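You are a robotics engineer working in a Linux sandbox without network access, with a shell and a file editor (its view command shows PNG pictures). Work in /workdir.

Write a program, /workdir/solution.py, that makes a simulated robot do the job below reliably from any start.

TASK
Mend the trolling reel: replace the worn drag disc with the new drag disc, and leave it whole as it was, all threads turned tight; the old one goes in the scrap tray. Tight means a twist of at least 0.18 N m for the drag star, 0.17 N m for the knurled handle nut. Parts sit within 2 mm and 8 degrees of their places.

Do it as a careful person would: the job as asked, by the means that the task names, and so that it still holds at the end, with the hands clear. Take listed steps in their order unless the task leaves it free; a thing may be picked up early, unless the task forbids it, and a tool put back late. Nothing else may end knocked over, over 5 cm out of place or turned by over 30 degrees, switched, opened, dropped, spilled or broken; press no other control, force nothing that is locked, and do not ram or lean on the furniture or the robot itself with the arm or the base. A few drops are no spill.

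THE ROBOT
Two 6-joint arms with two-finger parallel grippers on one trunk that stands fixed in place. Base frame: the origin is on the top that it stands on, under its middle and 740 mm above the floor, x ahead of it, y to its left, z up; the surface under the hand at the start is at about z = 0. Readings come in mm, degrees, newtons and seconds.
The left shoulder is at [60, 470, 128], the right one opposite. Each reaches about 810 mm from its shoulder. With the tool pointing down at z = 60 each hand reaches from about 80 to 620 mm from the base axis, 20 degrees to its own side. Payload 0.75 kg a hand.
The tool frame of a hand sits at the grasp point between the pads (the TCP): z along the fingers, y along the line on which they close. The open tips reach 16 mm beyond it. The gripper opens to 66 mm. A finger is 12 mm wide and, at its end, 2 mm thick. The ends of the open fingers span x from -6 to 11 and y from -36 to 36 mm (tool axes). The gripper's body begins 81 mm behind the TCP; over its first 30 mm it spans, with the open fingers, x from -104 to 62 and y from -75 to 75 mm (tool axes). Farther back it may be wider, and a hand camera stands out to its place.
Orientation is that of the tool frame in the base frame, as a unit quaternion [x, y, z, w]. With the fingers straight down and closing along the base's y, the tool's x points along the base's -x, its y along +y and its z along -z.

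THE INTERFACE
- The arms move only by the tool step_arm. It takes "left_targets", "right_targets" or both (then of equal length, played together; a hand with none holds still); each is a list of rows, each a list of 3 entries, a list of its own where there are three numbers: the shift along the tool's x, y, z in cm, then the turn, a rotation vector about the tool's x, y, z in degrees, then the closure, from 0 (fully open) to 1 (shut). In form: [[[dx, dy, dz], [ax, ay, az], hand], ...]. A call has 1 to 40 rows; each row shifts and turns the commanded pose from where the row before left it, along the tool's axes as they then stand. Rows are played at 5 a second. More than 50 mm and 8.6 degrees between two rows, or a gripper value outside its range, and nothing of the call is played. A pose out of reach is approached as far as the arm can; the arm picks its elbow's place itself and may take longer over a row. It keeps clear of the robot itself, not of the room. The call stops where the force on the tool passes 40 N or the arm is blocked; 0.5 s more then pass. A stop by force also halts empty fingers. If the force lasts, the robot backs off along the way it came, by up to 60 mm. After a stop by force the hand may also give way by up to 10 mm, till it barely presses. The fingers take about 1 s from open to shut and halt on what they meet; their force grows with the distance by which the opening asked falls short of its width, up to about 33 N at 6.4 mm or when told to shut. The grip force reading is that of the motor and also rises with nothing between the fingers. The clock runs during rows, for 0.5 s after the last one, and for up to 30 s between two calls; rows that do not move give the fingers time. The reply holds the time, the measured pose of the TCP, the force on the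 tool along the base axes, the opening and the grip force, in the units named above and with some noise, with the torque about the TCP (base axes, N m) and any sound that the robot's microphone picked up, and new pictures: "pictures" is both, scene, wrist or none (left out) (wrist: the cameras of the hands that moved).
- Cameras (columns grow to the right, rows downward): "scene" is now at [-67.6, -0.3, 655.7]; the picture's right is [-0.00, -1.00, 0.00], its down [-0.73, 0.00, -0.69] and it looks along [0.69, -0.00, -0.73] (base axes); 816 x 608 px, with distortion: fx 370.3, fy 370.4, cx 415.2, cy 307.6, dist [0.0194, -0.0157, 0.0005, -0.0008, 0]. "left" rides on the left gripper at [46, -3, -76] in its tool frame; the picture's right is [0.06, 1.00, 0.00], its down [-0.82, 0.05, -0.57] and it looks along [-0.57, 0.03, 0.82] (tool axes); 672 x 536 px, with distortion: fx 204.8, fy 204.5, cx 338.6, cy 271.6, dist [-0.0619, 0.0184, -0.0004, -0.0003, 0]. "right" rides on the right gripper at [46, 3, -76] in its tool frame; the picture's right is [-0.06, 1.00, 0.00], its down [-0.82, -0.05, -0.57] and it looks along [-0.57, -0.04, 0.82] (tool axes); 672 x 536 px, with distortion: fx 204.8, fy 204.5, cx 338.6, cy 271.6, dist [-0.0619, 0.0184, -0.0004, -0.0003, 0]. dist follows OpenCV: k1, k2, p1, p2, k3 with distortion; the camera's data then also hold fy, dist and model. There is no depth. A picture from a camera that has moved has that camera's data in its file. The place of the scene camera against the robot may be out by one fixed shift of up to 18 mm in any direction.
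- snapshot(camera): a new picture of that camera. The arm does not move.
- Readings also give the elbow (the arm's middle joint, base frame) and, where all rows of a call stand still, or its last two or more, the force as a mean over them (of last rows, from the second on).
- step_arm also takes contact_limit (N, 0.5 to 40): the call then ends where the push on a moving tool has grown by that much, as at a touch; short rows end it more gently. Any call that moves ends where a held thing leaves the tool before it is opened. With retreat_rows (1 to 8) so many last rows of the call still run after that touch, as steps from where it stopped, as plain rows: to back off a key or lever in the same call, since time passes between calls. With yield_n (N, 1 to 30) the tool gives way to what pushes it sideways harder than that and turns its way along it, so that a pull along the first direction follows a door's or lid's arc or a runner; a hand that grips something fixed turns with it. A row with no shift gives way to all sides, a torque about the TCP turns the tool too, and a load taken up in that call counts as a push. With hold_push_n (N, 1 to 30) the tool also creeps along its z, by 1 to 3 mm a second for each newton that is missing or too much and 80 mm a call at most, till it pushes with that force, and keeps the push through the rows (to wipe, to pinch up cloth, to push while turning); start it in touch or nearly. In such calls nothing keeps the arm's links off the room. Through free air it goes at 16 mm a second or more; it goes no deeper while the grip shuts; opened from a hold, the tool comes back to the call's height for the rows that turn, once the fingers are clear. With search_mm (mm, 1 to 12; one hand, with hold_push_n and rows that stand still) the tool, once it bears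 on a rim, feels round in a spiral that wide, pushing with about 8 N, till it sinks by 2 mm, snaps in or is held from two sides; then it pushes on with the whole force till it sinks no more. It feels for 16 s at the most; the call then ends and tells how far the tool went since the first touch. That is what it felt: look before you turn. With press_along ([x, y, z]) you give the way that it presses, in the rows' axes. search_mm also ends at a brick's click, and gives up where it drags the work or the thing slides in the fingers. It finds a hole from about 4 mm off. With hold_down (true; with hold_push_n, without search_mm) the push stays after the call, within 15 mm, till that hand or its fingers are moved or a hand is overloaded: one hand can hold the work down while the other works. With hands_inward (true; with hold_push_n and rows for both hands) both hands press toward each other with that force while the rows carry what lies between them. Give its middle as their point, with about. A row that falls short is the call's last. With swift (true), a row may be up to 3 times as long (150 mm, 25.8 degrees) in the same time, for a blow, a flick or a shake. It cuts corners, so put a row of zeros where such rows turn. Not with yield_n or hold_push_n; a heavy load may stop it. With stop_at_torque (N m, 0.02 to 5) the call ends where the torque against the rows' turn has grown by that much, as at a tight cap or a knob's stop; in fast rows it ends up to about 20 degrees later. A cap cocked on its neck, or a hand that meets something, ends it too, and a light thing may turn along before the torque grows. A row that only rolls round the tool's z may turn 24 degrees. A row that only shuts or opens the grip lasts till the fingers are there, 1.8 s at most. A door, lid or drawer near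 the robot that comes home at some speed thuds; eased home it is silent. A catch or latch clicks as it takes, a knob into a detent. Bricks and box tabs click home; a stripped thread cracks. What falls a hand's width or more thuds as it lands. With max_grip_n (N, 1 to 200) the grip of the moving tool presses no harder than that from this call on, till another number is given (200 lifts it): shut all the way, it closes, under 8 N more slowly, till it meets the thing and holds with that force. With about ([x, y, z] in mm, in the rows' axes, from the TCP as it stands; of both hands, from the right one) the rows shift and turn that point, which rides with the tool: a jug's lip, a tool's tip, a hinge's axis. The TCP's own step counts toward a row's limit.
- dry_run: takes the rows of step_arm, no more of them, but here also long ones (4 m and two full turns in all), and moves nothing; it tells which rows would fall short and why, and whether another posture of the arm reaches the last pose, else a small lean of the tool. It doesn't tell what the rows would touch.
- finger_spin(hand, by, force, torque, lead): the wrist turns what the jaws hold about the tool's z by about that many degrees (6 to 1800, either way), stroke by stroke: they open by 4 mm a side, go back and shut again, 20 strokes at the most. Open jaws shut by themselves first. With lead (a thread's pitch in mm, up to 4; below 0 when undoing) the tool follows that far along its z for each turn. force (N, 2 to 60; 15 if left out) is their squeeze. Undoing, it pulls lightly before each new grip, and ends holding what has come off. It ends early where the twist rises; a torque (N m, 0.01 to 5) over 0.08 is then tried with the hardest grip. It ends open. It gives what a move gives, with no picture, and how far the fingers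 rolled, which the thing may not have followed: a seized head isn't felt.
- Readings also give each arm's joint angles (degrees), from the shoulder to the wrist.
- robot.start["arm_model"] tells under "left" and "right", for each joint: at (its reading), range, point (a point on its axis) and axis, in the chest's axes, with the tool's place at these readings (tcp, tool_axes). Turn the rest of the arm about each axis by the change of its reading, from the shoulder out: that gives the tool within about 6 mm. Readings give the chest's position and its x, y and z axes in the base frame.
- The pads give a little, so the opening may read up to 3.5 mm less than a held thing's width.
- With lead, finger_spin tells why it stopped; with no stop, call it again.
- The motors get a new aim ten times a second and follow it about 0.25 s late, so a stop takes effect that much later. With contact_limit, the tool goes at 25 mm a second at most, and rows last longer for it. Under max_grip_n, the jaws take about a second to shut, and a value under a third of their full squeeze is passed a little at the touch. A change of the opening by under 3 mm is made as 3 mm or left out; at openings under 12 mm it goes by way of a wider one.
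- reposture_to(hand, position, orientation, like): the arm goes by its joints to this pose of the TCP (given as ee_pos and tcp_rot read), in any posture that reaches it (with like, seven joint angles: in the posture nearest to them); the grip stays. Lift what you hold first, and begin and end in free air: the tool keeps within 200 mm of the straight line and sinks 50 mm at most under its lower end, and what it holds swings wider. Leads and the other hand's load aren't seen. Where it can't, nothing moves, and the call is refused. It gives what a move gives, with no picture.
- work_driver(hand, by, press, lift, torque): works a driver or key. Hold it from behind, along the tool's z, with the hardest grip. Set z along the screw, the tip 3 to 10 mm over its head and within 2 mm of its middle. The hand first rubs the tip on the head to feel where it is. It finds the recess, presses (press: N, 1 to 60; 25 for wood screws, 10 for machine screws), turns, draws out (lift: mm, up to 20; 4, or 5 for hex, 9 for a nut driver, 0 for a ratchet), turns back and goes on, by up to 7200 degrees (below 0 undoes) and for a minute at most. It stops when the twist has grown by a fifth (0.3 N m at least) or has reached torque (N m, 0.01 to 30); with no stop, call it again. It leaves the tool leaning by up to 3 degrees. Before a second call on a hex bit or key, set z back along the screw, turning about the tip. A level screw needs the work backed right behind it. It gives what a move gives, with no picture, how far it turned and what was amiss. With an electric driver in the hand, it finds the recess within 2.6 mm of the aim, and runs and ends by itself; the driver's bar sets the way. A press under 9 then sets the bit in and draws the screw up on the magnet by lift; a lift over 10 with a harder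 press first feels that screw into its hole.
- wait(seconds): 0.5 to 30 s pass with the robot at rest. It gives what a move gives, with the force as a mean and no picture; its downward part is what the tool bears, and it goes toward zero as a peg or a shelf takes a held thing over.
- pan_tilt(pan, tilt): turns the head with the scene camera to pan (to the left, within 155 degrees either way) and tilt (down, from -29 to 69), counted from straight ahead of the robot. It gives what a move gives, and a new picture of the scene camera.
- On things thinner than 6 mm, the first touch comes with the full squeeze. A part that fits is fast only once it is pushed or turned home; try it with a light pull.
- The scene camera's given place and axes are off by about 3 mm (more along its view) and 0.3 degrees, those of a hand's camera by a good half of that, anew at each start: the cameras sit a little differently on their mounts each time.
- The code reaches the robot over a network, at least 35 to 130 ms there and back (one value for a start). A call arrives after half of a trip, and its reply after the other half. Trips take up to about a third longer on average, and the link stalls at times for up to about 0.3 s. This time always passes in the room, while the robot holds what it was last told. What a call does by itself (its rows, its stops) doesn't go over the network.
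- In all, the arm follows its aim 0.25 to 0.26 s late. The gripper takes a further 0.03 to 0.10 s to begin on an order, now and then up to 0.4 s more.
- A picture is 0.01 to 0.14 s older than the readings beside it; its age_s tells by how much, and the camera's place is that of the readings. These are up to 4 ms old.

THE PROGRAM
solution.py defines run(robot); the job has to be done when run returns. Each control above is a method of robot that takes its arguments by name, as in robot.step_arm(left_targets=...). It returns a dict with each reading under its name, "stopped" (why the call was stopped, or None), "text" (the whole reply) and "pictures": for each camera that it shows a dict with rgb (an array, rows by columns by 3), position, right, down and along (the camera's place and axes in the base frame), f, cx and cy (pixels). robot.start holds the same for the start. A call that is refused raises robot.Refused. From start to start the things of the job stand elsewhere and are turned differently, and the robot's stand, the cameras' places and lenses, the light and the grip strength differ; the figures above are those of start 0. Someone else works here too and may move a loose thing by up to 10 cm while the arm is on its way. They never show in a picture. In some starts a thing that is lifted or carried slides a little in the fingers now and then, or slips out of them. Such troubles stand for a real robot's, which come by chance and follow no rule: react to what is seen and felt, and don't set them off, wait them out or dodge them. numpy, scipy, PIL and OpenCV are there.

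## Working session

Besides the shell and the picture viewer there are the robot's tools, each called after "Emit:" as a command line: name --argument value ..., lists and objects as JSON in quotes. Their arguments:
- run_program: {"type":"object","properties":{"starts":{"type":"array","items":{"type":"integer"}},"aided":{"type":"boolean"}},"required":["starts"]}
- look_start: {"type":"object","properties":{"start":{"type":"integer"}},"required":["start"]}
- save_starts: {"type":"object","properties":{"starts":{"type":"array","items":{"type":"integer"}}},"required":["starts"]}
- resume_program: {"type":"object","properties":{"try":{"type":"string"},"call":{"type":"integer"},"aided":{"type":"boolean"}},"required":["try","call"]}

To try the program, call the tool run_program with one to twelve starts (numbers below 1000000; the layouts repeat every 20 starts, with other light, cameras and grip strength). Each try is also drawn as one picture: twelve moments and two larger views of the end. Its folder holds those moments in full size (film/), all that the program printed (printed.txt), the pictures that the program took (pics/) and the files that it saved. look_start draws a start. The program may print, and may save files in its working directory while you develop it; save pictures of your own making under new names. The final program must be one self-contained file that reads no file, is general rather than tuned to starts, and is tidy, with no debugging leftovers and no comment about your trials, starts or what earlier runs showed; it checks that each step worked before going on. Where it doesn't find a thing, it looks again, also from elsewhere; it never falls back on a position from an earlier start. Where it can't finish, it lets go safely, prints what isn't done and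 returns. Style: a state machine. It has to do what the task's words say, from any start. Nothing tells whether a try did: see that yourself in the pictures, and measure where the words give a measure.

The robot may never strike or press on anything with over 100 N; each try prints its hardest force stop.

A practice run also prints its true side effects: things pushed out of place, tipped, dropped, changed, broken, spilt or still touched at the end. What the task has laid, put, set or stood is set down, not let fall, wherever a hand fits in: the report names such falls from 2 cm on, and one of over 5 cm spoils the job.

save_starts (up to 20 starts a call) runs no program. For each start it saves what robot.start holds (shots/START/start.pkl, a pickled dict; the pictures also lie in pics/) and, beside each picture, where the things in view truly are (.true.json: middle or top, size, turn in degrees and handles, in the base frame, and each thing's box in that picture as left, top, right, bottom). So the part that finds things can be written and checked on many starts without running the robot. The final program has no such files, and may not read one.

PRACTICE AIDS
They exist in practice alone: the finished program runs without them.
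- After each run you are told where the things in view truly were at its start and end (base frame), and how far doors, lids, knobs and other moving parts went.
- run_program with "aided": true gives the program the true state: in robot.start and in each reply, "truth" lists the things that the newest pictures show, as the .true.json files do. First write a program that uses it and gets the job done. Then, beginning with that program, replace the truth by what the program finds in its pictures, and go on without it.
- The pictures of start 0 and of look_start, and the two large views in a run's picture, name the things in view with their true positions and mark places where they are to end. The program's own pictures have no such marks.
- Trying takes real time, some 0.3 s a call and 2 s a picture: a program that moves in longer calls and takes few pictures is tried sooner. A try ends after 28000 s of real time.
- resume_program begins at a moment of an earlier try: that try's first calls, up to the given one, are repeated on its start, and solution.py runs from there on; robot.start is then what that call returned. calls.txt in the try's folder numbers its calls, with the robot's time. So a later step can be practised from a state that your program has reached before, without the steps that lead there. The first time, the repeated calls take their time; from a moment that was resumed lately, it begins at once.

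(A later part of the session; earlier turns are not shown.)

```bash
cd /workdir && cat src/c_vision.py
```

```text
# ---------------------------------------------------------------- pictures


class View:
    """A picture, balanced on the grey of the bench, with its camera."""

    def __init__(self, picture):
        self.rgb = picture["rgb"]
        self.p = np.array(picture["position"], float)
        self.rot = square_up(np.array([picture["right"], picture["down"], picture["along"]], float).T)
        self.matrix = np.array([[picture["f"], 0, picture["cx"]],
                                [0, picture.get("fy", picture["f"]), picture["cy"]], [0, 0, 1.0]])
        self.dist = np.array(picture.get("dist", np.zeros(5)), float)
        image = self.rgb.astype(np.float32)
        rows = slice(0, 220, 4) if self.matrix[0, 0] < 260 else slice(image.shape[0] // 3, None, 4)
        pixels = image[rows, ::4].reshape(-1, 3)
        plain = (np.ptp(pixels, axis=1) < 0.3 * pixels.max(1)) & (pixels.sum(1) > 200)
        self.image = image / np.median(pixels[plain] if plain.sum() > 50 else pixels + 1, axis=0)
        self.free = np.zeros(image.shape[:2], np.float32)
        self.free[3:-3, 3:-3] = 1

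    def project(self, points, pose=None):
        p, rot = pose or (self.p, self.rot)
        local = (np.asarray(points, float) - p) @ rot
        depth = np.maximum(local[..., 2], 1e-3)
        x, y = local[..., 0] / depth, local[..., 1] / depth
        r2 = np.minimum(x * x + y * y, 8.0)
        k1, k2, p1, p2, k3 = self.dist
        radial = 1 + r2 * (k1 + r2 * (k2 + r2 * k3))
        u = x * radial + 2 * p1 * x * y + p2 * (r2 + 2 * x * x)
        v = y * radial + p1 * (r2 + 2 * y * y) + 2 * p2 * x * y
        return np.stack([u, v], -1) * self.matrix[[0, 1], [0, 1]] + self.matrix[:2, 2]

    def rays(self, pixels):
        flat = cv2.undistortPointsIter(np.asarray(pixels, float).reshape(-1, 1, 2), self.matrix, self.dist,
                                       None, None, (cv2.TERM_CRITERIA_COUNT, 25, 0)).reshape(-1, 2)
        return np.c_[flat, np.ones(len(flat))] @ self.rot.T

    def at_height(self, pixels, z):
        rays = self.rays(pixels)
        return self.p + rays * (z - self.p[2]) / np.minimum(rays[:, 2:], -1e-3)

    def sample(self, pixels, image=None):
        pixels = np.asarray(pixels, np.float32)
        return cv2.remap(self.image if image is None else image, pixels[..., 0], pixels[..., 1], cv2.INTER_LINEAR)

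    def shows(self, pixels):
        """Which pixels lie in the picture and are not hidden by the gripper."""
        return self.sample(pixels[None], self.free)[0] > 0.99 if len(pixels) else np.zeros(0, bool)

    def hide(self, points):
        hull = cv2.convexHull(np.clip(self.project(points), -2000, 2000).astype(np.int32))
        cv2.fillConvexPoly(self.free, hull, 0)
        cv2.polylines(self.free, [hull], True, 0, 6)

    def is_bare(self, points):
        """Whether the bench is plain at the points, as far as they are in sight, and the share of them in sight."""
        pixels = self.project(points)
        shown = self.shows(pixels)
        soft = cv2.GaussianBlur(self.image, (0, 0), 1.0)
        level = np.log(soft.mean(-1) + 0.05)
        slope = np.hypot(cv2.Sobel(level, -1, 1, 0), cv2.Sobel(level, -1, 0, 1)) / 8
        odd = (slope > 0.045) | (np.ptp(soft, axis=-1) > 0.2 * soft.mean(-1)) | (soft.max(-1) < 0.33)
        return (self.sample(pixels[None], odd.astype(np.float32))[0][shown] > 0.5).sum() < 4, shown.mean()


def colours(c):
    r, g, b = c[..., 0], c[..., 1], c[..., 2]
    total, span = r + g + b + 1e-3, c.max(-1) - c.min(-1)
    return {"red": (r > 0.52 * total) & (g - b < 0.22 * (r - b)) & (r - g > 0.1),
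            "wood": (r - b > 0.18 * total) & (g - b > 0.25 * (r - b)) & (g - b < 0.58 * (r - b)) & (total > 0.45),
            "gold": (r - b > 0.25 * total) & (g - b > 0.5 * (r - b)) & (g < r) & (total > 0.45),
            "grey": (span < 0.07 * total) & (total > 1.2),
            "dark": (total < 1.0) & (span < 0.09)}


def ring(radius, z, middle=(0.0, 0.0), n=48):
    a = np.arange(n) * 2 * np.pi / n
    return np.c_[middle[0] + radius * np.cos(a), middle[1] + radius * np.sin(a), np.full(n, float(z))]


def lathe(profile, middle=(0.0, 0.0), n=48):
    return np.vstack([ring(radius, z, middle, n) for radius, z in profile])


def block(xs, ys, zs):
    return np.array([[x, y, z] for x in xs for y in ys for z in zs], float)


def silhouette(view, points, pose=None, gap=2.5):
    """The outline of a convex body, as points on the body and the outline's direction at each."""
    p, rot = pose or (view.p, view.rot)
    local = (points - p) @ rot
    if local[:, 2].min() < 8:
        return np.zeros((0, 6))
    flat = (local[:, :2] / local[:, 2:] * view.matrix[0, 0]).astype(np.float32)
    first = cv2.convexHull(flat, returnPoints=False).ravel()
    second = np.roll(first, -1)
    spans = np.linalg.norm(flat[first] - flat[second], axis=1)
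    counts = np.clip(np.round(spans / gap), 1, 80).astype(int)
    which = np.repeat(np.arange(len(first)), counts)
    f = np.concatenate([(np.arange(k) + 0.5) / k for k in counts])
    keep = (spans[which] < 12) | (np.minimum(f, 1 - f) * spans[which] > 2.5)
    a, b = points[first[which[keep]]], points[second[which[keep]]]
    return np.hstack([a + (b - a) * f[keep, None], (b - a) / np.linalg.norm(b - a, axis=1)[:, None]])


def outline(view, points, pose=None, gap=2.5):
    return traced_edges(view, silhouette(view, points, pose, gap), pose)


EDGE_MIX = {"wood": np.array([1.0, 0.0, -1.0]), "red": np.array([0.26, -0.63, 0.37])}


def colour_edges(view, pixels, normals, kind, reach):
    """Along each normal, where a colour ends: offsets in pixels, and which of them were found."""
    steps = np.arange(-reach - 3, reach + 3.01, 0.5)
    profile = view.sample(pixels[:, None] + normals[:, None] * steps[None, :, None])
    seen = colours(profile)
    inside = seen[kind].astype(int)
    outside = (seen["grey"] if kind == "wood" else ~seen[kind] & ~seen["dark"]).astype(int)
    m = len(steps) - 12
    votes = sum(inside[:, i:i + m] + outside[:, i + 9:i + 9 + m] for i in range(4))
    level = profile @ EDGE_MIX[kind]
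    if kind == "red":
        level = level / (profile.sum(-1) + 0.3)
    score = np.where(votes >= 7, level[:, 4:4 + m] - level[:, 8:8 + m], -1)
    best, each = score.argmax(1), np.arange(len(pixels))
    window = level[each[:, None], best[:, None] + np.arange(13)]
    high, low = window[:, 1:3].mean(1), window[:, 10:12].mean(1)
    filled = ((window[:, 3:10] - low[:, None]) / np.maximum(high - low, 1e-3)[:, None]).sum(1)
    return steps[best + 6] + (filled - 3.5) / 2, (score[each, best] > 0) & (high - low > 0.02)


def sharpest_edges(view, pixels, normals, reach, rising=False):
    """Along each normal, where the picture changes most: offsets in pixels, and how much it changes there."""
    steps = np.arange(-reach - 1.25, reach + 1.3, 0.5)
    across = pixels[:, None] + normals[:, None] * steps[None, :, None]
    along = normals[:, None, ::-1] * [1, -1]
    profile = sum(view.sample(across + k * along) for k in (-1, 0, 1)) / 3
    profile = np.sqrt(np.minimum(profile, 1.6) + 0.05)
    change = profile[:, 3:] - profile[:, :-3]
    change = np.maximum(change.mean(-1), 0) if rising else np.sqrt((change ** 2).mean(-1))
    middles = steps[1:-2] + 0.25
    peaks = (change[:, 1:-1] >= change[:, :-2]) & (change[:, 1:-1] >= change[:, 2:])
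    best = (peaks * np.sqrt(change[:, 1:-1]) * np.exp(-0.5 * (middles[1:-1] / reach) ** 2)).argmax(1)
    each = np.arange(len(pixels))
    before, at, after = (change[each, best + k] for k in range(3))
    between = np.clip((after - before) / np.maximum(4 * (2 * at - before - after), 1e-6), -0.25, 0.25)
    return middles[best + 1] + between, at * peaks[each, best]


def trace(corners, gap, closed=True, margin=0.0):
    """Points along a chain of corners, and the direction of the chain at each."""
    corners = np.asarray(corners, float)
    points, directions = [], []
    for a, b in zip(corners, np.roll(corners, -1, 0) if closed else corners[1:]):
        span = length(b - a)
        n = max(1, round((span - 2 * margin) / gap))
        points += [a + (b - a) * (margin + (span - 2 * margin) * (i + 0.5) / n) / span for i in range(n)]
        directions += [(b - a) / span] * n
    return np.hstack([points, directions])


def traced_edges(view, chain, pose=None):
    pixels = view.project(chain[:, :3], pose)
    along = view.project(chain[:, :3] + 0.05 * chain[:, 3:], pose) - pixels
    return chain[:, :3], pixels, np.c_[along[:, 1], -along[:, 0]] / (np.linalg.norm(along, axis=1)[:, None] + 1e-12)


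def robust_fit(residual, spread, scale, x=None, rounds=5):
    """Gauss-Newton with a Cauchy loss and a pull to zero; gives the values, their information and the residuals."""
    x = np.zeros(len(spread)) if x is None else x.copy()
    errors = residual(x)
    slope = np.array([(residual(x + step) - errors) / 0.01 for step in np.eye(len(x)) * 0.01]).T
    for _ in range(rounds):
        weighted = slope.T / (1 + (errors / scale) ** 2)
        information = weighted @ slope
        prior = (0.5 / np.asarray(spread, float)) ** 2
        x -= np.linalg.solve(information + np.diag(prior), weighted @ errors + prior * x)
        errors = residual(x)
    return x, information, errors


# ---------------------------------------------------------------- the fingers, as their camera sees them

FINGER = np.array([[15.9, 4.8, -12.3], [8.1, 0.0, TIP], [-1.95, 0.0, TIP], [-5.5, 0.0, -4.1]])


def finger_corners(width, side):
    return (FINGER + [0, width / 2, 0]) * [1, side, 1]


def hide_fingers(view, mount, width):
    """Marks the part of a hand camera's picture that the gripper takes up."""
    rows, columns = view.free.shape
    mask = np.zeros((rows, columns), np.uint8)
    for side in (-1, 1):
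        c, a, b, d = view.project(finger_corners(width, side), mount)
        shoulder = a + (c - a) * (254 - a[1]) / (c[1] - a[1])
        heel = b + (d - b) * 12 - [side * 25, 0]
        border = columns * (side > 0)
        cv2.fillPoly(mask, [np.round([shoulder, a, b, heel, (border, heel[1]), (border, 250)]).astype(np.int32)], 1)
    view.free[cv2.dilate(mask, np.ones((7, 7), np.uint8)) > 0] = 0


def camera_shift(view, mount, width):
    """How far the camera sits from its nominal mount, by the outline of the open fingers; or None."""
    chain = np.vstack([trace(finger_corners(width, side)[::-side], 0.8, False, 1.5) for side in (-1, 1)])
    shift = np.zeros(3)
    for reach in (12, 6, 3, 2):
        points, pixels, normals = traced_edges(view, chain, (mount[0] + shift, mount[1]))
        offsets, change = sharpest_edges(view, pixels, normals, reach, rising=True)
        edges = pixels + normals * offsets[:, None]
        good = (change > 0.03) & (view.sample((edges - 2.5 * normals)[None])[0].max(1) < 0.65)
        if good.mean() < 0.6:
            return None

        def residual(x):
            return ((view.project(points, (mount[0] + x, mount[1])) - edges) * normals).sum(1)[good]

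        shift, _, errors = robust_fit(residual, [3, 3, 3], reach / 4, shift)
    return shift if np.median(abs(errors)) < 0.3 else None


# ---------------------------------------------------------------- the reel's fixed body

CAGE = np.array([19.6, 0.0])
BOARD = block((-48.3, 121.0), (-70.3, 70.3), (0.0, 9.7))
SIDE_PLATE = lathe([(50.0, 88.0), (52.1, 84.3)], CAGE, 72)
PLATE_FOOT = ring(52.1, 75.3, CAGE, 72)
SHAFT_TOP = 160.0
KNOB_TOP = 175.0


def wall_angle(points, camera):
    """How steeply the camera looks at the side plate's wall at these points; at a glancing angle it looks grey."""
    outward, sight = points[:, :2] - CAGE, camera - points
    sine = (outward * sight[:, :2]).sum(1) / np.linalg.norm(outward, axis=1) / np.linalg.norm(sight, axis=1)
    return np.degrees(np.arcsin(sine))


class Reel:
    """The reel's place: its shaft stands on `foot`, its board runs along `yaw`."""

    def __init__(self, foot, yaw):
        self.foot, self.yaw = np.array([foot[0], foot[1], 0.0]), yaw
        self.rot = about_z(yaw)

    @classmethod
    def find(cls, view):
        """The reel as a picture from afar shows it, by its red side plate and its wooden board; or None."""
        seen = {k: v.astype(np.float32) for k, v in colours(view.image).items()}
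        grid = np.stack([*np.meshgrid(np.arange(60, 560, 2.0), np.arange(-500, 500, 2.0)), np.full((500, 250), 86.0)], -1)
        radii = 2 * np.hypot(*np.mgrid[-36:37, -36:37])
        stamp = (radii < 52).astype(np.float32) - ((radii > 58) & (radii < 70))
        red = cv2.filter2D(view.sample(view.project(grid), seen["red"]), -1, stamp / (stamp > 0).sum())
        _, share, _, (column, row) = cv2.minMaxLoc(red)
        if share < 0.3:
            return None
        top = block(np.arange(-58, 132, 4.0), np.arange(-80, 81, 4.0), (10.0,))
        inside = (abs(top[:, 0] - 36.4) < 84.7) & (abs(top[:, 1]) < 70.3)
        wood = seen["wood"] - seen["grey"]

        def score(reel):
            on_board = view.sample(view.project(reel.place(top))[None], wood)[0] @ np.where(inside, 1.0, -1.0)
            return on_board + 40 * view.sample(view.project(reel.place(ring(6.0, 165.0)))[None], seen["gold"]).mean()

        def placed(x):
            return cls(grid[row, column, :2] + x[:2] - about_z(x[2])[:2, :2] @ CAGE, wrap(x[2]))

        best = max((np.array([0.0, 0.0, yaw]) for yaw in range(0, 360, 5)), key=lambda x: score(placed(x)))
        for step in (2.0, 2.0, 2.0, 1.0, 1.0):
            best = max((best + x for x in block(*[(0, -step, step)] * 3)), key=lambda x: score(placed(x)))
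        return placed(best)

    def place(self, points):
        return np.asarray(points, float) @ self.rot.T + self.foot

    def axis(self, z):
        return self.foot + z * UP

    def bodies(self, camera):
        red_wall = PLATE_FOOT[wall_angle(PLATE_FOOT, (camera - self.foot) @ self.rot) > 18]
        return {"red": self.place(np.vstack([SIDE_PLATE, red_wall])), "wood": self.place(BOARD)}

    def rough_pose(self, view, reach=45):
        """The camera's pose, turned so that board and side plate fall on their colours."""
        seen = {k: v * view.free for k, v in colours(cv2.blur(view.image, (3, 3))).items()}
        masks = np.zeros((2,) + view.image.shape[:2], np.float32)
        for mask, body in zip(masks, self.bodies(view.p).values()):
            pixels = outline(view, body)[1]
            if len(pixels) > 2:
                cv2.fillPoly(mask, [np.clip(pixels, -2000, 2000).astype(np.int32)], 1)
        masks[1][masks[0] > 0] = 0
        gains = (seen["red"] - 0.5 * seen["grey"] - seen["wood"], seen["wood"] - seen["grey"])
        score = sum(cv2.matchTemplate(np.pad(g, reach), m, cv2.TM_CCORR) for g, m in zip(gains, masks))
        middle = view.project(self.place(SIDE_PLATE.mean(0)))
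        found, expected = view.rays([middle + cv2.minMaxLoc(score)[3] - reach, middle])
        swing = np.cross(found, expected) / length(found) / length(expected)
        return view.p, turn(np.degrees(swing)) @ view.rot

    def fit(self, view, pivot, rough=False):
        """The camera's true pose, its covariance (shift of `pivot`, turn) and how it depends on colour spill; or None."""
        pose = self.rough_pose(view) if rough else (view.p, view.rot)
        for reach in (8, 6, 4, 2, 2) if rough else (4, 2, 2):
            found = []
            for kind, body in self.bodies(pose[0]).items():
                points, pixels, normals = outline(view, body, pose)
                if len(points) == 0:
                    return None
                offsets, good = colour_edges(view, pixels, normals, kind, reach)
                good &= view.shows(pixels + normals * offsets[:, None])
                local = (points - self.foot) @ self.rot
                if kind == "wood":
                    good &= local[:, 0] < 75
                else:
                    good &= abs(wall_angle(local, (pose[0] - self.foot) @ self.rot) - 18) > 6
                if good.sum() < 25:
                    return None
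                edges = pixels + normals * offsets[:, None]
                found.append(np.c_[points, edges, normals, np.full(len(good), len(found))][good])
            found = np.vstack(found)

            def shifted(x, p=pose[0], rot=pose[1]):
                return pivot + x[:3] + turn(x[3:6]) @ (p - pivot), turn(x[3:6]) @ rot

            def residual(x):
                spill = x[6 + found[:, 7].astype(int)]
                return ((view.project(found[:, :3], shifted(x)) - found[:, 3:5]) * found[:, 5:7]).sum(1) + spill

            x, information, errors = robust_fit(residual, [10, 10, 10, 5, 5, 5, 1e-4, 1e-4], reach / 5)
            pose = shifted(x)
        if np.median(abs(errors)) > 0.4:
            return None
        covariance = np.linalg.inv(information[:6, :6] + 1e-4 * np.eye(6))
        return *pose, covariance + np.diag([0.1, 0.1, 0.15, 0.04, 0.04, 0.04]) ** 2, -covariance @ information[:6, 6:]
```

```bash
cd /workdir && cat src/d_parts.py src/e_bench.py
```

```text
# ---------------------------------------------------------------- the loose parts


def tints(c):
    r, g, b = c[..., 0], c[..., 1], c[..., 2]
    total, span = r + g + b + 1e-3, c.max(-1) - c.min(-1)
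    return {"red": (r > 0.46 * total) & (g - b < 0.25 * (r - b)),
            "yellow": (r - b > 0.1 * total) & (g - b > 0.55 * (r - b)),
            "orange": (r - b > 0.14 * total) & (g - b > 0.25 * (r - b)) & (g - b < 0.65 * (r - b)) & (total > 1.2),
            "blue": b - r > 0.1 * total,
            "dull": (total < 1.9) & (span < 0.12 * total + 0.03) & (b - r < 0.05 * total),
            "plain": (span < 0.14 * total + 0.03) & (total > 0.6)}


class Part:
    """A loose part, in its own frame: the origin is the middle of its underside.

    seat: height of that underside on the reel; tips: height of the fingertips above it in a grip;
    width: the gripper's reading on it; period: the turn after which it looks the same (0 if round).
    """

    def __init__(self, name, tint, seat, height, reach, width, tips, solids=(), rims=(), face=None, period=0):
        self.name, self.tint, self.seat, self.height, self.reach = name, tint, seat, height, reach
        self.width, self.tips, self.period = width, tips, period
        self.solids, self.rims, self.face = solids, list(rims), face
        self.opening = min(FULL_OPENING, width + 17)
        self.turns = self.tight = self.flange = self.yaw = 0.0
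        self.proof = 1.0 if period else 1.25

    def chain(self, view, p, rot, gap=2.0):
        """The edges that the view would show of the part at this pose, in the part's frame."""
        camera = rot.T @ (view.p - p), rot.T @ view.rot
        return np.vstack([silhouette(view, solid, camera, gap) for solid in self.solids] + self.rims), camera

    def fit(self, view, p, rot, spread, reaches=(3, 2, 1.5)):
        """Fits the edges, from a pose near by; gives the pose and the share of edges that were found."""
        pivot, x = p + rot[:, 2] * self.height / 2, np.zeros(6)

        def pose(x):
            return pivot + x[:3] + turn(x[3:]) @ (p - pivot), turn(x[3:]) @ rot

        for reach in reaches:
            chain, camera = self.chain(view, *pose(x))
            points, pixels, normals = traced_edges(view, chain, camera)
            shown = view.shows(pixels)
            if shown.sum() < max(12, 0.35 * len(pixels)):
                return p, rot, 0.0
            points, pixels, normals = points[shown], pixels[shown], normals[shown]
            offsets, change = sharpest_edges(view, pixels, normals, reach)
            edges, weight = pixels + normals * offsets[:, None], np.clip(change / 0.04, 0, 1)

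            def residual(x):
                at, axes = pose(x)
                return ((view.project(points @ axes.T + at) - edges) * normals).sum(1) * weight

            x, _, errors = robust_fit(residual, spread, reach / 3, x)
        return *pose(x), float(((abs(errors) < 0.7 * weight) & (change > 0.02)).mean())

    def has_tint(self, view, p, rot):
        pixels = view.project(self.face @ rot.T + p)
        return view.shows(pixels).any() and tints(view.sample(pixels[None])[0])[self.tint][view.shows(pixels)].mean() > 0.45

    def locate(self, view, middle, radius, yaw=None, spread=(10, 10, 1.0, 0.3, 0.3)):
        """The pose of the part, lying at the height of `middle` and within the radius of it; or None."""
        yaws = np.arange(0, self.period or 1, 5) if yaw is None or not self.period else yaw + np.arange(-15, 16, 5)
        best, found = self.proof if radius > 25 else 0.8, None
        for score, p, rot in self.candidates(view, middle, radius, yaws)[:4]:
            p, rot, share = self.fit(view, p, rot, [*spread, 8 if self.period else 0.01])
            if score + share > best and self.has_tint(view, p, rot):
                best, found = score + share, (p, rot)
        return found

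    def body(self, p, rot):
        return np.vstack([*self.solids, *(rim[:, :3] for rim in self.rims)]) @ rot.T + p

    def candidates(self, view, middle, radius, yaws):
        """Upright poses within the radius where the picture's edges run as the part's would, the best first."""
        level, found = middle[2] + self.face[0, 2], []
        steps = np.arange(-np.ceil((radius - 26) / 50), (radius + 24) / 50) * 50.0
        for tile in (middle + [dx, dy, 0] for dx in steps for dy in steps if np.hypot(dx, dy) < radius + 30):
            if (tile - view.p) @ view.rot[:, 2] < 0.4 * length(tile - view.p):
                continue
            gap = max(0.5, 0.8 * length(tile - view.p) / view.matrix[0, 0])
            half, span = int((self.reach + self.height) / gap) + 2, int(min(radius, 26) / gap) + 1
            axis = np.arange(-half - span, half + span + 1) * gap
            grid = np.stack([*np.meshgrid(tile[0] + axis, tile[1] + axis), np.full((len(axis),) * 2, level)], -1)
            pixels = view.project(grid)
            free = (view.sample(pixels, view.free) > 0.99).astype(np.float32)
            patch = view.sample(pixels)
            if free.mean() < 0.2 or (tints(patch)[self.tint] * free).sum() * gap ** 2 < 0.4 * self.reach ** 2:
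                continue
            field = edge_field(patch) * free[..., None]
            best = (0.0,)
            for yaw in yaws:
                rot = about_z(yaw)
                chain = self.chain(view, tile, rot)[0]
                ends = [(chain[:, :3] + k * chain[:, 3:]) @ rot.T + tile - view.p for k in (0, 0.05)]
                flat, ahead = (view.p[:2] + e[:, :2] * (level - view.p[2]) / e[:, 2:] - tile[:2] for e in ends)
                twice = 2 * np.arctan2(*(ahead - flat).T[::-1])
                cells = np.clip(np.round(flat / gap).astype(int) + half, 0, 2 * half)
                stamp = np.zeros((2 * half + 1, 2 * half + 1, 3), np.float32)
                np.add.at(stamp, (cells[:, 1], cells[:, 0]), np.c_[-np.cos(twice), -np.sin(twice), np.ones(len(twice))])
                count = cv2.matchTemplate(free, stamp[..., 2].copy(), cv2.TM_CCORR)
                score = cv2.matchTemplate(field, stamp[..., :2].copy(), cv2.TM_CCORR) / np.maximum(count, 0.6 * len(twice) + 1)
                _, value, _, cell = cv2.minMaxLoc(score)
                if value > best[0]:
                    best = value, tile + np.r_[(np.array(cell) - span) * gap, 0], rot
            if best[0] > 0.2:
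                found.append(best)
        return sorted(found, key=lambda entry: -entry[0])


def edge_field(patch):
    """Per pixel, the doubled angle of the colour gradient, as a vector of length up to one."""
    patch = cv2.GaussianBlur(np.sqrt(np.minimum(patch, 1.6) + 0.05), (0, 0), 0.8)
    gx, gy = (cv2.Sobel(patch, cv2.CV_32F, i, 1 - i, scale=1 / 8) for i in (1, 0))
    xx, yy, xy = ((a * b).mean(-1) for a, b in ((gx, gx), (gy, gy), (gx, gy)))
    return np.stack([xx - yy, 2 * xy], -1) / (xx + yy + 0.015 ** 2)[..., None]


def round_part(name, tint, seat, profiles, hole, width, tips, face):
    height = profiles[-1][-1][1]
    rims = [trace(ring(hole, height, n=28), 2.0)] if hole else []
    return Part(name, tint, seat, height, profiles[0][0][0], width, tips,
                [lathe(profile, n=40) for profile in profiles], rims, ring(*face, n=24))


STAR_ARM = [(9.6, -5.5), (25.6, -3.6), (28.3, 0.0), (25.6, 3.6)]
STAR_RIM = [about_z(60 * k + 30) @ [x, y, 9.0] for k in range(6) for x, y in STAR_ARM]
CRANK_RIMS = [trace([(x0, y, 6.0), (x1, y, 6.0)], 2.0, False) for x0, x1 in ((-40, -15), (15, 40)) for y in (-6.4, 6.4)]
CRANK_RIMS += [trace([(-x, -y, 7.0), (x, -y, 7.0), (x, y, 7.0), (-x, y, 7.0)], 1.0, margin=1.0) for x, y in ((11, 9.2), (4.2, 3.5))]
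CRANK_KNOBS = [lathe([(3.0, 7.0), (8.3, 25.0), (7.0, 30.0)], (x, 0.0), 20) for x in (-51.5, 51.5)]

NUT = round_part("handle nut", "yellow", 152.0, [[(12.3, 0.0), (12.3, 12.0), (9.5, 16.0)]], 0, 23.5, 3.5, (7.0, 16.0))
CRANK = Part("crank", "plain", 145.0, 30.0, 60.0, 17.8, 0.8, CRANK_KNOBS, CRANK_RIMS,
             block((-35, -25, -8, 8, 25, 35), (-3.0, 3.0), (7.0,)), 180)
STAR = Part("drag star", "plain", 134.0, 9.0, 28.5, 55.0, 0.8, (),
            [trace(STAR_RIM, 1.5, margin=0.7), trace(ring(5.4, 9.0, n=20), 2.0)], ring(15.0, 9.0, n=12)[1::2], 60)
SPACER = round_part("spacer sleeve", "plain", 122.0, [[(9.0, 0.0), (9.0, 12.0)]], 5.5, 16.8, 1.0, (7.2, 12.0))
SPRING = round_part("spring stack", "blue", 114.0, [[(12.0, 0.0), (12.0, 8.0)]], 5.5, 22.8, 0.5, (8.7, 8.0))
COVER = round_part("gear cover", "red", 88.0, [[(27.0, 0.0), (27.0, 20.0), (25.0, 22.0)]], 9.7, 52.8, 6.0, (17.0, 22.0))
PLATE = round_part("pressure plate", "plain", 102.0, [[(18.7, 0.0), (18.7, 4.0)], [(9.0, 4.0), (9.0, 12.0)]],
                   5.5, 16.8, 5.0, (14.0, 4.0))
WORN = round_part("worn disc", "dull", 96.0, [[(18.8, 0.0), (18.8, 6.0)]], 5.3, 36.5, 0.8, (12.0, 6.0))
NEW = round_part("new disc", "orange", 96.0, [[(18.8, 0.0), (18.8, 6.0)]], 5.3, 36.5, 0.0, (12.0, 6.0))

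TRAY_RIM = np.vstack([ring(9.0, 22.0, (46 * x, 46 * y), 16)[4 * k:4 * k + 5 if k < 3 else None]
                      for k, (x, y) in enumerate(((1, 1), (-1, 1), (-1, -1), (1, -1)))])
TRAY = Part("scrap tray", "blue", 0.0, 22.0, 76.0, 0.0, 0.0, [np.vstack([TRAY_RIM, TRAY_RIM * [0.92, 0.92, 0]])], (),
            block((-50, 0, 50), (-50, 50), (20.0,)), 90)
STAND = round_part("stand", "plain", 0.0, [[(24.0, 0.0), (24.0, 16.0)]], 0, 0.0, 0.0, (22.0, 3.0))
TRAY_FLOOR, STAND_TOP = 4.0, 16.0

NUT.turns, NUT.tight, NUT.opening = 6.3, 0.17, 37.0
STAR.turns, STAR.tight, STAR.opening = 3.0, 0.18, FULL_OPENING
PLATE.flange, CRANK.yaw = 4.0, -90.0
ABOVE_THE_DISC = [PLATE, COVER, SPRING, SPACER, STAR, CRANK, NUT]


# ---------------------------------------------------------------- room to move

CRUISE = 205.0
FINGER_GIRTH = np.array([(-55, -25, 35, 42), (-40, -16, 25, 25), (-20, -10, 19, 10), (0, -6, 13, 5), (TIP, -3, 9, 2.5)])
GRIPPER_BODY = np.vstack([block(np.linspace(30, 66, 4), np.linspace(-25, 25, 4), (-60,)),
                          block(np.linspace(-104, 62, 11), np.linspace(-75, 75, 10), (-81,))])


def hand_shape(width):
    """Points on the underside of the hand, in the tool frame."""
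    points = [GRIPPER_BODY]
    for z in np.linspace(-55, TIP, 10):
        back, front, thickness = (np.interp(z, FINGER_GIRTH[:, 0], FINGER_GIRTH[:, k]) for k in (1, 2, 3))
        sideways = width / 2 + np.array([0, thickness / 2, thickness])
        points.append(block(np.linspace(back, front, 3), np.r_[sideways, -sideways], (z,)))
    return np.vstack(points)


def heading(rot):
    return float(np.degrees(np.arctan2(rot[1, 0], rot[0, 0])))


def find_leaflet(view):
    """The pose of the standing leaflet's lower edge, found by that edge and the print behind it; or None."""
    soft = cv2.GaussianBlur(view.image.mean(-1), (0, 0), 0.7)
    printed = (np.hypot(cv2.Sobel(soft, -1, 1, 0), cv2.Sobel(soft, -1, 0, 1)) > 0.35).astype(np.float32)
    flat = np.stack([*np.meshgrid(np.arange(250, 800, 3.0), np.arange(-720, 720, 3.0)), np.zeros((480, 184))], -1)
    best, found = 0.45, None
    for yaw in range(-30, 31, 2):
        grid = flat @ about_z(yaw).T
        pixels = view.project(grid)
        level, busy = view.sample(pixels, soft), cv2.blur(view.sample(pixels, printed), (12, 1))
        rise = np.clip(np.roll(level, -2, 1) - np.roll(level, 1, 1), -0.15, 0.15) / 0.15
        score = cv2.blur(rise + np.roll(busy, -16, 1) - 2 * np.roll(busy, 9, 1), (1, 140))[:, 16:-30]
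        _, value, _, (column, row) = cv2.minMaxLoc(score)
        if value > best:
            best, found = value, (grid[row, column + 16], about_z(yaw))
    return found


class Bench:
    """What is known of where things are: the reel, the parts on its shaft, and the things that lie about."""

    def __init__(self, reel):
        self.reel = reel
        self.fitted = [WORN] + ABOVE_THE_DISC
        self.lying = {}
        self.leaflet = None

    def obstacles(self, but=()):
        """Upright boxes with round corners: x, y, yaw, half length, half width, corner radius, height."""
        top = max([96.0] + [part.seat + part.height for part in self.fitted if part not in (CRANK, NUT)])
        boxes = [(36.5, 0, 85, 70.5, 0, 10), (36.5, 0, 12, 92, 0, 10), (*CAGE, 0, 0, 55, 88), (88, 0, 20, 64, 0, 66),
                 (0, 0, 0, 0, 29, top), (0, 0, 0, 0, 13, 168 if NUT in self.fitted else SHAFT_TOP)]
        boxes += [(0, 0, 0, 51, 12, KNOB_TOP)] * (CRANK in self.fitted)
        rows = [(*self.reel.place([x, y, 0])[:2], self.reel.yaw, *size) for x, y, *size in boxes]
        for part, (p, rot) in self.lying.items():
            size = {CRANK: (51, 0, 10), TRAY: (46, 46, 9)}.get(part, (0, 0, part.reach))
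            rows += [(*p[:2], heading(rot), *size, part.body(p, rot)[:, 2].max())] * (part not in but)
        if self.leaflet:
            p, rot = self.leaflet
            rows += [(*(p + rot[:, 0] * (92 + 0.45 * z))[:2], heading(rot), 100, 220, 0, z + 30) for z in range(0, 250, 30)]
        return np.array(rows + [(0, 0, 0, 0, 0, 65, 700), (60, 470, 0, 0, 0, 105, 40), (60, -470, 0, 0, 0, 105, 40)])

    def gaps(self, points, but=()):
        """For each point and obstacle: how far the point is beside it, and how far above it."""
        boxes = self.obstacles(but)
        dx, dy = points[:, :1] - boxes[:, 0], points[:, 1:2] - boxes[:, 1]
        c, s = np.cos(np.radians(boxes[:, 2])), np.sin(np.radians(boxes[:, 2]))
        along, across = abs(c * dx + s * dy) - boxes[:, 3], abs(c * dy - s * dx) - boxes[:, 4]
        return np.hypot(np.maximum(along, 0), np.maximum(across, 0)) - boxes[:, 5], points[:, 2:] - boxes[:, 6]

    def clearance(self, points, but=()):
        return float(np.maximum(*self.gaps(points, but)).min())

    def room(self, shape, p, yaw, but=()):
        return self.clearance(shape @ (about_z(yaw) @ DOWN).T + p, but)

    def least_height(self, shape, p, yaw, margin):
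        """How high the TCP has to be over p for the shape to clear everything by the margin."""
        beside, above = self.gaps(shape @ (about_z(yaw) @ DOWN).T + p * [1, 1, 0])
        return float(np.where(beside < margin, margin - above, 0.0).max())
```

```bash
cd /workdir && sed -n 1,300p src/f_job.py
```

```text
# ---------------------------------------------------------------- the job

EASY_REACH, FULL_REACH = 0.96, 0.984


def grip_point(part, p, yaw):
    """Where the TCP has to be for a grip on the part that lies at p."""
    return p + (part.tips + TIP) * UP - PAD * (about_z(yaw) @ DOWN)[:, 0]


class Job:
    """The state machine: each state is a method that returns the name of the next."""

    def __init__(self, robot):
        self.robot = robot
        self.arms = [Arm(robot, "left"), Arm(robot, "right")]
        self.main = self.helper = self.arm = self.bench = self.part = None
        self.scrapped = False
        self.hand_yaws = {}

    def run(self, state="survey"):
        while state:
            try:
                state = getattr(self, state)()
            except Dropped:
                state = "search"

    # ------------------------------------------------------------ moving and looking

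    def shape(self):
        arm = self.arm
        points = hand_shape(arm.width)
        return np.vstack([points, arm.load.body(*arm.hold)[::3]]) if arm.load else points

    def way(self, goal, yaw):
        """Joint angles that take the hand to the goal, just clear of what lies between; or None."""
        arm, shape = self.arm, self.shape()
        start, goal = np.r_[arm.pose()[0], arm.yaw()], np.r_[goal, yaw]
        floor = shape[:, 2].max() + (35.0 if arm.load else 70.0)
        middle = arm.within_reach(np.r_[250.0, (start[1] + goal[1]) / 2, CRUISE], 0.9)
        for corners in ([start, goal], [start, np.r_[middle, (start[3] + yaw) / 2], goal]):
            track = [start]
            for a, b in zip(corners, corners[1:]):
                n = 3 * int(np.ceil(max(length((b - a)[:2]) / 30, abs(b[3] - a[3]) / 8.3, 1)))
                track += list(np.linspace(a, b, n + 1)[1:])
            track = np.array(track)
            heights = np.array([max(floor, self.bench.least_height(shape, p[:3], p[3], 14.0)) for p in track])
            heights = np.array([heights[max(0, i - 3):i + 4].max() for i in range(0, len(track), 3)])
            heights[[0, -1]] = np.maximum(heights[[0, -1]], [start[2], goal[2]])
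            along = np.r_[0, np.cumsum(np.linalg.norm(np.diff(track[::3, :2], axis=0), axis=1))]
            track[::3, 2] = (heights - 1.3 * abs(along - along[:, None])).max(1)
            path = arm.line([(arm.within_reach(p[:3], FULL_REACH), p[3]) for p in track[::3]] + [(goal[:3], yaw)], spin=43.0)
            if path:
                return path
        return None

    def travel(self, goal, yaw):
        path = self.way(goal, yaw)
        if path is None:
            raise Trouble("the %s hand finds no free way" % self.arm.side)
        if not self.arm.follow(path):
            raise Trouble("the %s hand was stopped on its way" % self.arm.side)

    def visit(self, goal, yaw):
        """Go to a place to look from, if it has room and can be reached."""
        goal = self.arm.within_reach(goal)
        possible = self.bench.room(self.shape(), goal, yaw) > 14 and self.way(goal, yaw) is not None
        if possible:
            self.travel(goal, yaw)
        return possible

    def look(self, rough=False):
        """A picture from the hand; where it shows the reel well, the arm's calibration learns from it."""
        arm = self.arm
        view = arm.picture()
        if arm.width > FULL_OPENING - 1 and len(arm.calibration.shifts) < 7:
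            arm.calibration.add_fingers(view, FULL_OPENING)
        free = view.free.copy()
        if arm.load:
            view.hide(arm.load.body(*arm.held()))
        seen = self.bench.reel.fit(view, arm.pose()[0], rough)
        if seen:
            arm.calibration.add_view(arm.q, *seen)
        view.p, view.rot = arm.calibration.camera(arm.q)
        view.free = free
        return view

    def rest(self):
        side = np.sign(self.arm.chain.points[0, 1])
        goal = np.array([300.0, 450.0 * side, 280.0])
        if abs(self.arm.pose()[0][1] - goal[1]) > 40 or self.arm.pose()[0][2] < 240:
            self.travel(goal, 0.0)

    def use(self, arm):
        """Let this arm work; the other one makes room, and an arm that has not seen the reel yet calibrates on it."""
        if self.arm not in (None, arm):
            self.rest()
        self.arm = arm
        if not arm.calibration.views:
            self.calibrate()

    def calibrate(self):
        arm, reel = self.arm, self.bench.reel
        outward = (arm.chain.points[0] - reel.foot) * [1, 1, 0]
        outward /= length(outward)
        across, facing = np.cross(UP, outward), np.degrees(np.arctan2(-outward[1], -outward[0]))
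        if arm is self.main:
            stops = [(0, 0, 245, 50), (0, 0, 220, -35), (100, -30, 220, 0), (80, 70, 235, 40), (-10, 70, 220, 60),
                     (0, 0, 215, 120), (150, 40, 180, 10)]
        else:
            stops = [(130, 0, 230, 0), (160, 60, 200, -20), (160, -70, 200, 25), (220, 0, 130, 0), (150, 0, 150, 0)]
        arm.set_opening(FULL_OPENING)
        for out, aside, height, veer in stops:
            if self.visit(reel.axis(height) + out * outward + aside * across, facing + veer):
                self.look(rough=len(arm.calibration.views) < 3)
        if len(arm.calibration.views) < 3:
            raise Trouble("the %s hand's camera does not make out the reel" % arm.side)
        if arm is self.main:
            top = grip_point(NUT, reel.axis(NUT.seat + NUT.height - NUT.tips), facing)
            arm.set_opening(12)
            self.travel(top * [1, 1, 0] + CRUISE * UP, facing)
            arm.move((top + 8 * UP, facing), speed=50)
            if not self.feel_height(top, facing):
                raise Trouble("the handle nut is not felt where it was seen")
            arm.move((top * [1, 1, 0] + CRUISE * UP, facing), speed=60, free=False)

    def stance(self, arm, part, p, rot, limit=FULL_REACH, preferred=0.0):
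        """The yaw at which the arm best takes or leaves the part at p, or None if there is none."""
        low, high = arm.yaw_range(p)
        if part.period:
            yaws = wrap(heading(rot), part.period) + np.arange(-360, 361, part.period)
        else:
            yaws = preferred + np.arange(-180, 181, 15)
        shape, options = hand_shape(part.opening), []
        for yaw in yaws[(yaws > low) & (yaws < high)]:
            goal = grip_point(part, p, yaw)
            if arm.stretch(goal + 15 * UP) < limit:
                room = self.bench.room(shape, goal, yaw, (part, STAND, TRAY) if p[2] > 2 else (part,))
                options += [(abs(yaw - preferred) + 20 * max(0.0, 12 - room), yaw)] * (room > 2)
        return min(options)[1] if options else None

    def close_on(self, part, p, rot):
        """Shut the fingers on the part and check that they hold it."""
        arm = self.arm
        arm.set_opening(0)
        if abs(arm.width - part.width) > 2.5:
            arm.set_opening(part.opening)
            return False
        hand_p, hand_rot = arm.pose()
        arm.load, arm.hold = part, (hand_rot.T @ (p - hand_p) * [1, 0, 1], hand_rot.T @ rot)
        return True

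    def let_go(self):
        part, self.arm.load = self.arm.load, None
        self.arm.set_opening(part.opening)

    def inspect_load(self, view):
        """Measure how the part sits in the fingers."""
        arm = self.arm
        p, rot = arm.held()
        found = arm.load.locate(view, p, 12, heading(rot), (5, 5, 2, 3, 3))
        if found:
            hand_p, hand_rot = arm.pose()
            arm.hold = hand_rot.T @ (found[0] - hand_p), hand_rot.T @ found[1]
        return found is not None

    def hand_for(self, p, yaw):
        """Where the TCP has to be for the held part to be at p."""
        return p - about_z(yaw) @ DOWN @ self.arm.hold[0]

    def bear_down(self, goal, yaw):
        """Lower the hand towards the goal until it does not follow any more; gives how far above the goal it then is."""
        arm = self.arm
        for _ in range(6):
            if arm.pose()[0][2] > goal[2] + 4:
                arm.move((goal + 2 * UP, yaw), speed=25, free=False, contact_limit=16)
            for aim in arm.pose()[0][2] - np.arange(2.5, 13, 2.5):
                before = arm.pose()[0][2]
                arm.move((np.r_[goal[:2], aim], yaw), speed=20, free=False, still=2)
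                if before - arm.pose()[0][2] < 0.7 and arm.force[2] > 4:
                    return arm.pose()[0][2] - goal[2]
            if aim < goal[2] - 8:
                break
        return arm.pose()[0][2] - goal[2]

    def feel_height(self, goal, yaw):
        """Touch down with the fingertips, which puts the TCP at the goal's height; tells whether it was there."""
        above = self.bear_down(goal, yaw)
        if abs(above) < 6:
            self.arm.calibration.add_touch(self.arm.q, goal[2])
        return abs(above) < 6

    def ease(self, yaw):
        """Take the push off what the hand bears on."""
        self.arm.move((self.arm.pose()[0] + 0.3 * UP, yaw), free=False)

    # ------------------------------------------------------------ states

    def survey(self):
        views = [View(self.robot.start["pictures"]["scene"])]
        reel = Reel.find(views[0])
        for pan, tilt in ((0, 55), (30, 55), (-30, 55)):
            if reel is None:
                views.append(View(self.robot.pan_tilt(pan=pan, tilt=tilt)["pictures"]["scene"]))
                reel = Reel.find(views[-1])
        if reel is None:
            raise Trouble("the reel is not to be seen")
        self.bench = Bench(reel)
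        self.main, self.helper = self.arms if reel.foot[1] > 0 else self.arms[::-1]
        self.arm = self.helper
        self.rest()
        view = View(self.robot.pan_tilt(pan=0, tilt=60)["pictures"]["scene"])
        for part, level in ((NEW, STAND_TOP), (TRAY, 0.0)):
            found = part.locate(view, np.array([300.0, 0.0, level]), 420)
            if found is None:
                raise Trouble("the %s is not to be seen" % part.name)
            self.bench.lying[part] = found
        self.bench.lying[STAND] = self.bench.lying[NEW][0] * [1, 1, 0], np.eye(3)
        self.bench.leaflet = find_leaflet(view)
        self.use(self.main)
        return "decide"

    def decide(self):
        fitted, wanted = self.bench.fitted, [NEW] + ABOVE_THE_DISC
        if fitted != wanted[:len(fitted)]:
            self.part = fitted[-1]
            return "take_off"
        if not self.scrapped:
            self.part = WORN
            return "fetch"
        if fitted != wanted:
            self.part = wanted[len(fitted)]
            return "fetch"
        return "finish"

    def take_off(self):
        self.use(self.main)
        arm, part, reel = self.arm, self.part, self.bench.reel
        seat, rot = reel.axis(part.seat), about_z(reel.yaw + part.yaw)
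        yaw = wrap(heading(rot), part.period) if part.period else 0.0
        arm.set_opening(part.opening)
        self.travel(grip_point(part, seat, yaw) * [1, 1, 0] + CRUISE * UP, yaw)
        self.look()
        if part.turns:
            seat, rot = self.undo(seat, rot)
            yaw = arm.yaw()
        else:
            self.reach_down(grip_point(part, seat, yaw), yaw)
            if not self.close_on(part, seat, rot):
                raise Trouble("the fingers do not close on the %s" % part.name)
        self.bench.fitted.pop()
        arm.move((self.hand_for(reel.axis(SHAFT_TOP + 16), yaw), yaw), speed=60, free=False)
        return "route"

    def reach_down(self, goal, yaw):
        arm = self.arm
        arm.move((goal + 6 * UP, yaw), speed=80)
        arm.settle(goal + 6 * UP, yaw)
        self.look()
        arm.move((goal, yaw), speed=30)
        arm.settle(goal, yaw)

    def grip_anew(self, p, rot, end):
        """Wind the open hand back to that end of its range and grip the threaded part again; gives the part's turn."""
        arm, part = self.arm, self.part
        limit, inward = arm.yaw_range(p)[end], 1 - 2 * end

        def fitting(rot):
            return limit + inward * (inward * (heading(rot) - limit) % part.period if part.period else 0.0)

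        if part.period:
            arm.move((arm.pose()[0] + (part.height + 5) * UP, arm.yaw()), speed=60)
        arm.roll(fitting(rot) - arm.yaw())
        if part.period:
            found = part.locate(self.look(), p, 4, spread=(1.0, 1.0, 1.0, 0.3, 0.3))
            rot = about_z(heading(found[1])) if found else rot
            arm.move((grip_point(part, p, fitting(rot)) + (part.height + 5) * UP, fitting(rot)))
            arm.move((grip_point(part, p, fitting(rot)), fitting(rot)), speed=40)
        arm.settle(grip_point(part, p, fitting(rot)), fitting(rot), 0.5, 3, 0.9)
        if not self.close_on(part, p, rot):
            raise Trouble("the fingers do not close on the %s" % part.name)
        return rot

    def undo(self, p, rot):
        """Turn the threaded part until a light pull lifts it; gives its pose then."""
        arm, part = self.arm, self.part
        low, high = arm.yaw_range(p)
        for stroke in range(int(part.turns * 2) + 4):
            if stroke == 0:
                yaw = low + (heading(rot) - low) % part.period if part.period else low
                goal = grip_point(part, p, yaw)
                arm.move((goal * [1, 1, 0] + CRUISE * UP, yaw), spin=43)
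                self.reach_down(goal, yaw)
                if not self.close_on(part, p, rot):
                    raise Trouble("the fingers do not close on the %s" % part.name)
            else:
                rot = self.grip_anew(p, rot, 0)
            sweep = high - arm.yaw()
            arm.roll(sweep, sweep / 360)
            p, rot = p + sweep / 360 * UP, about_z(sweep) @ rot
```

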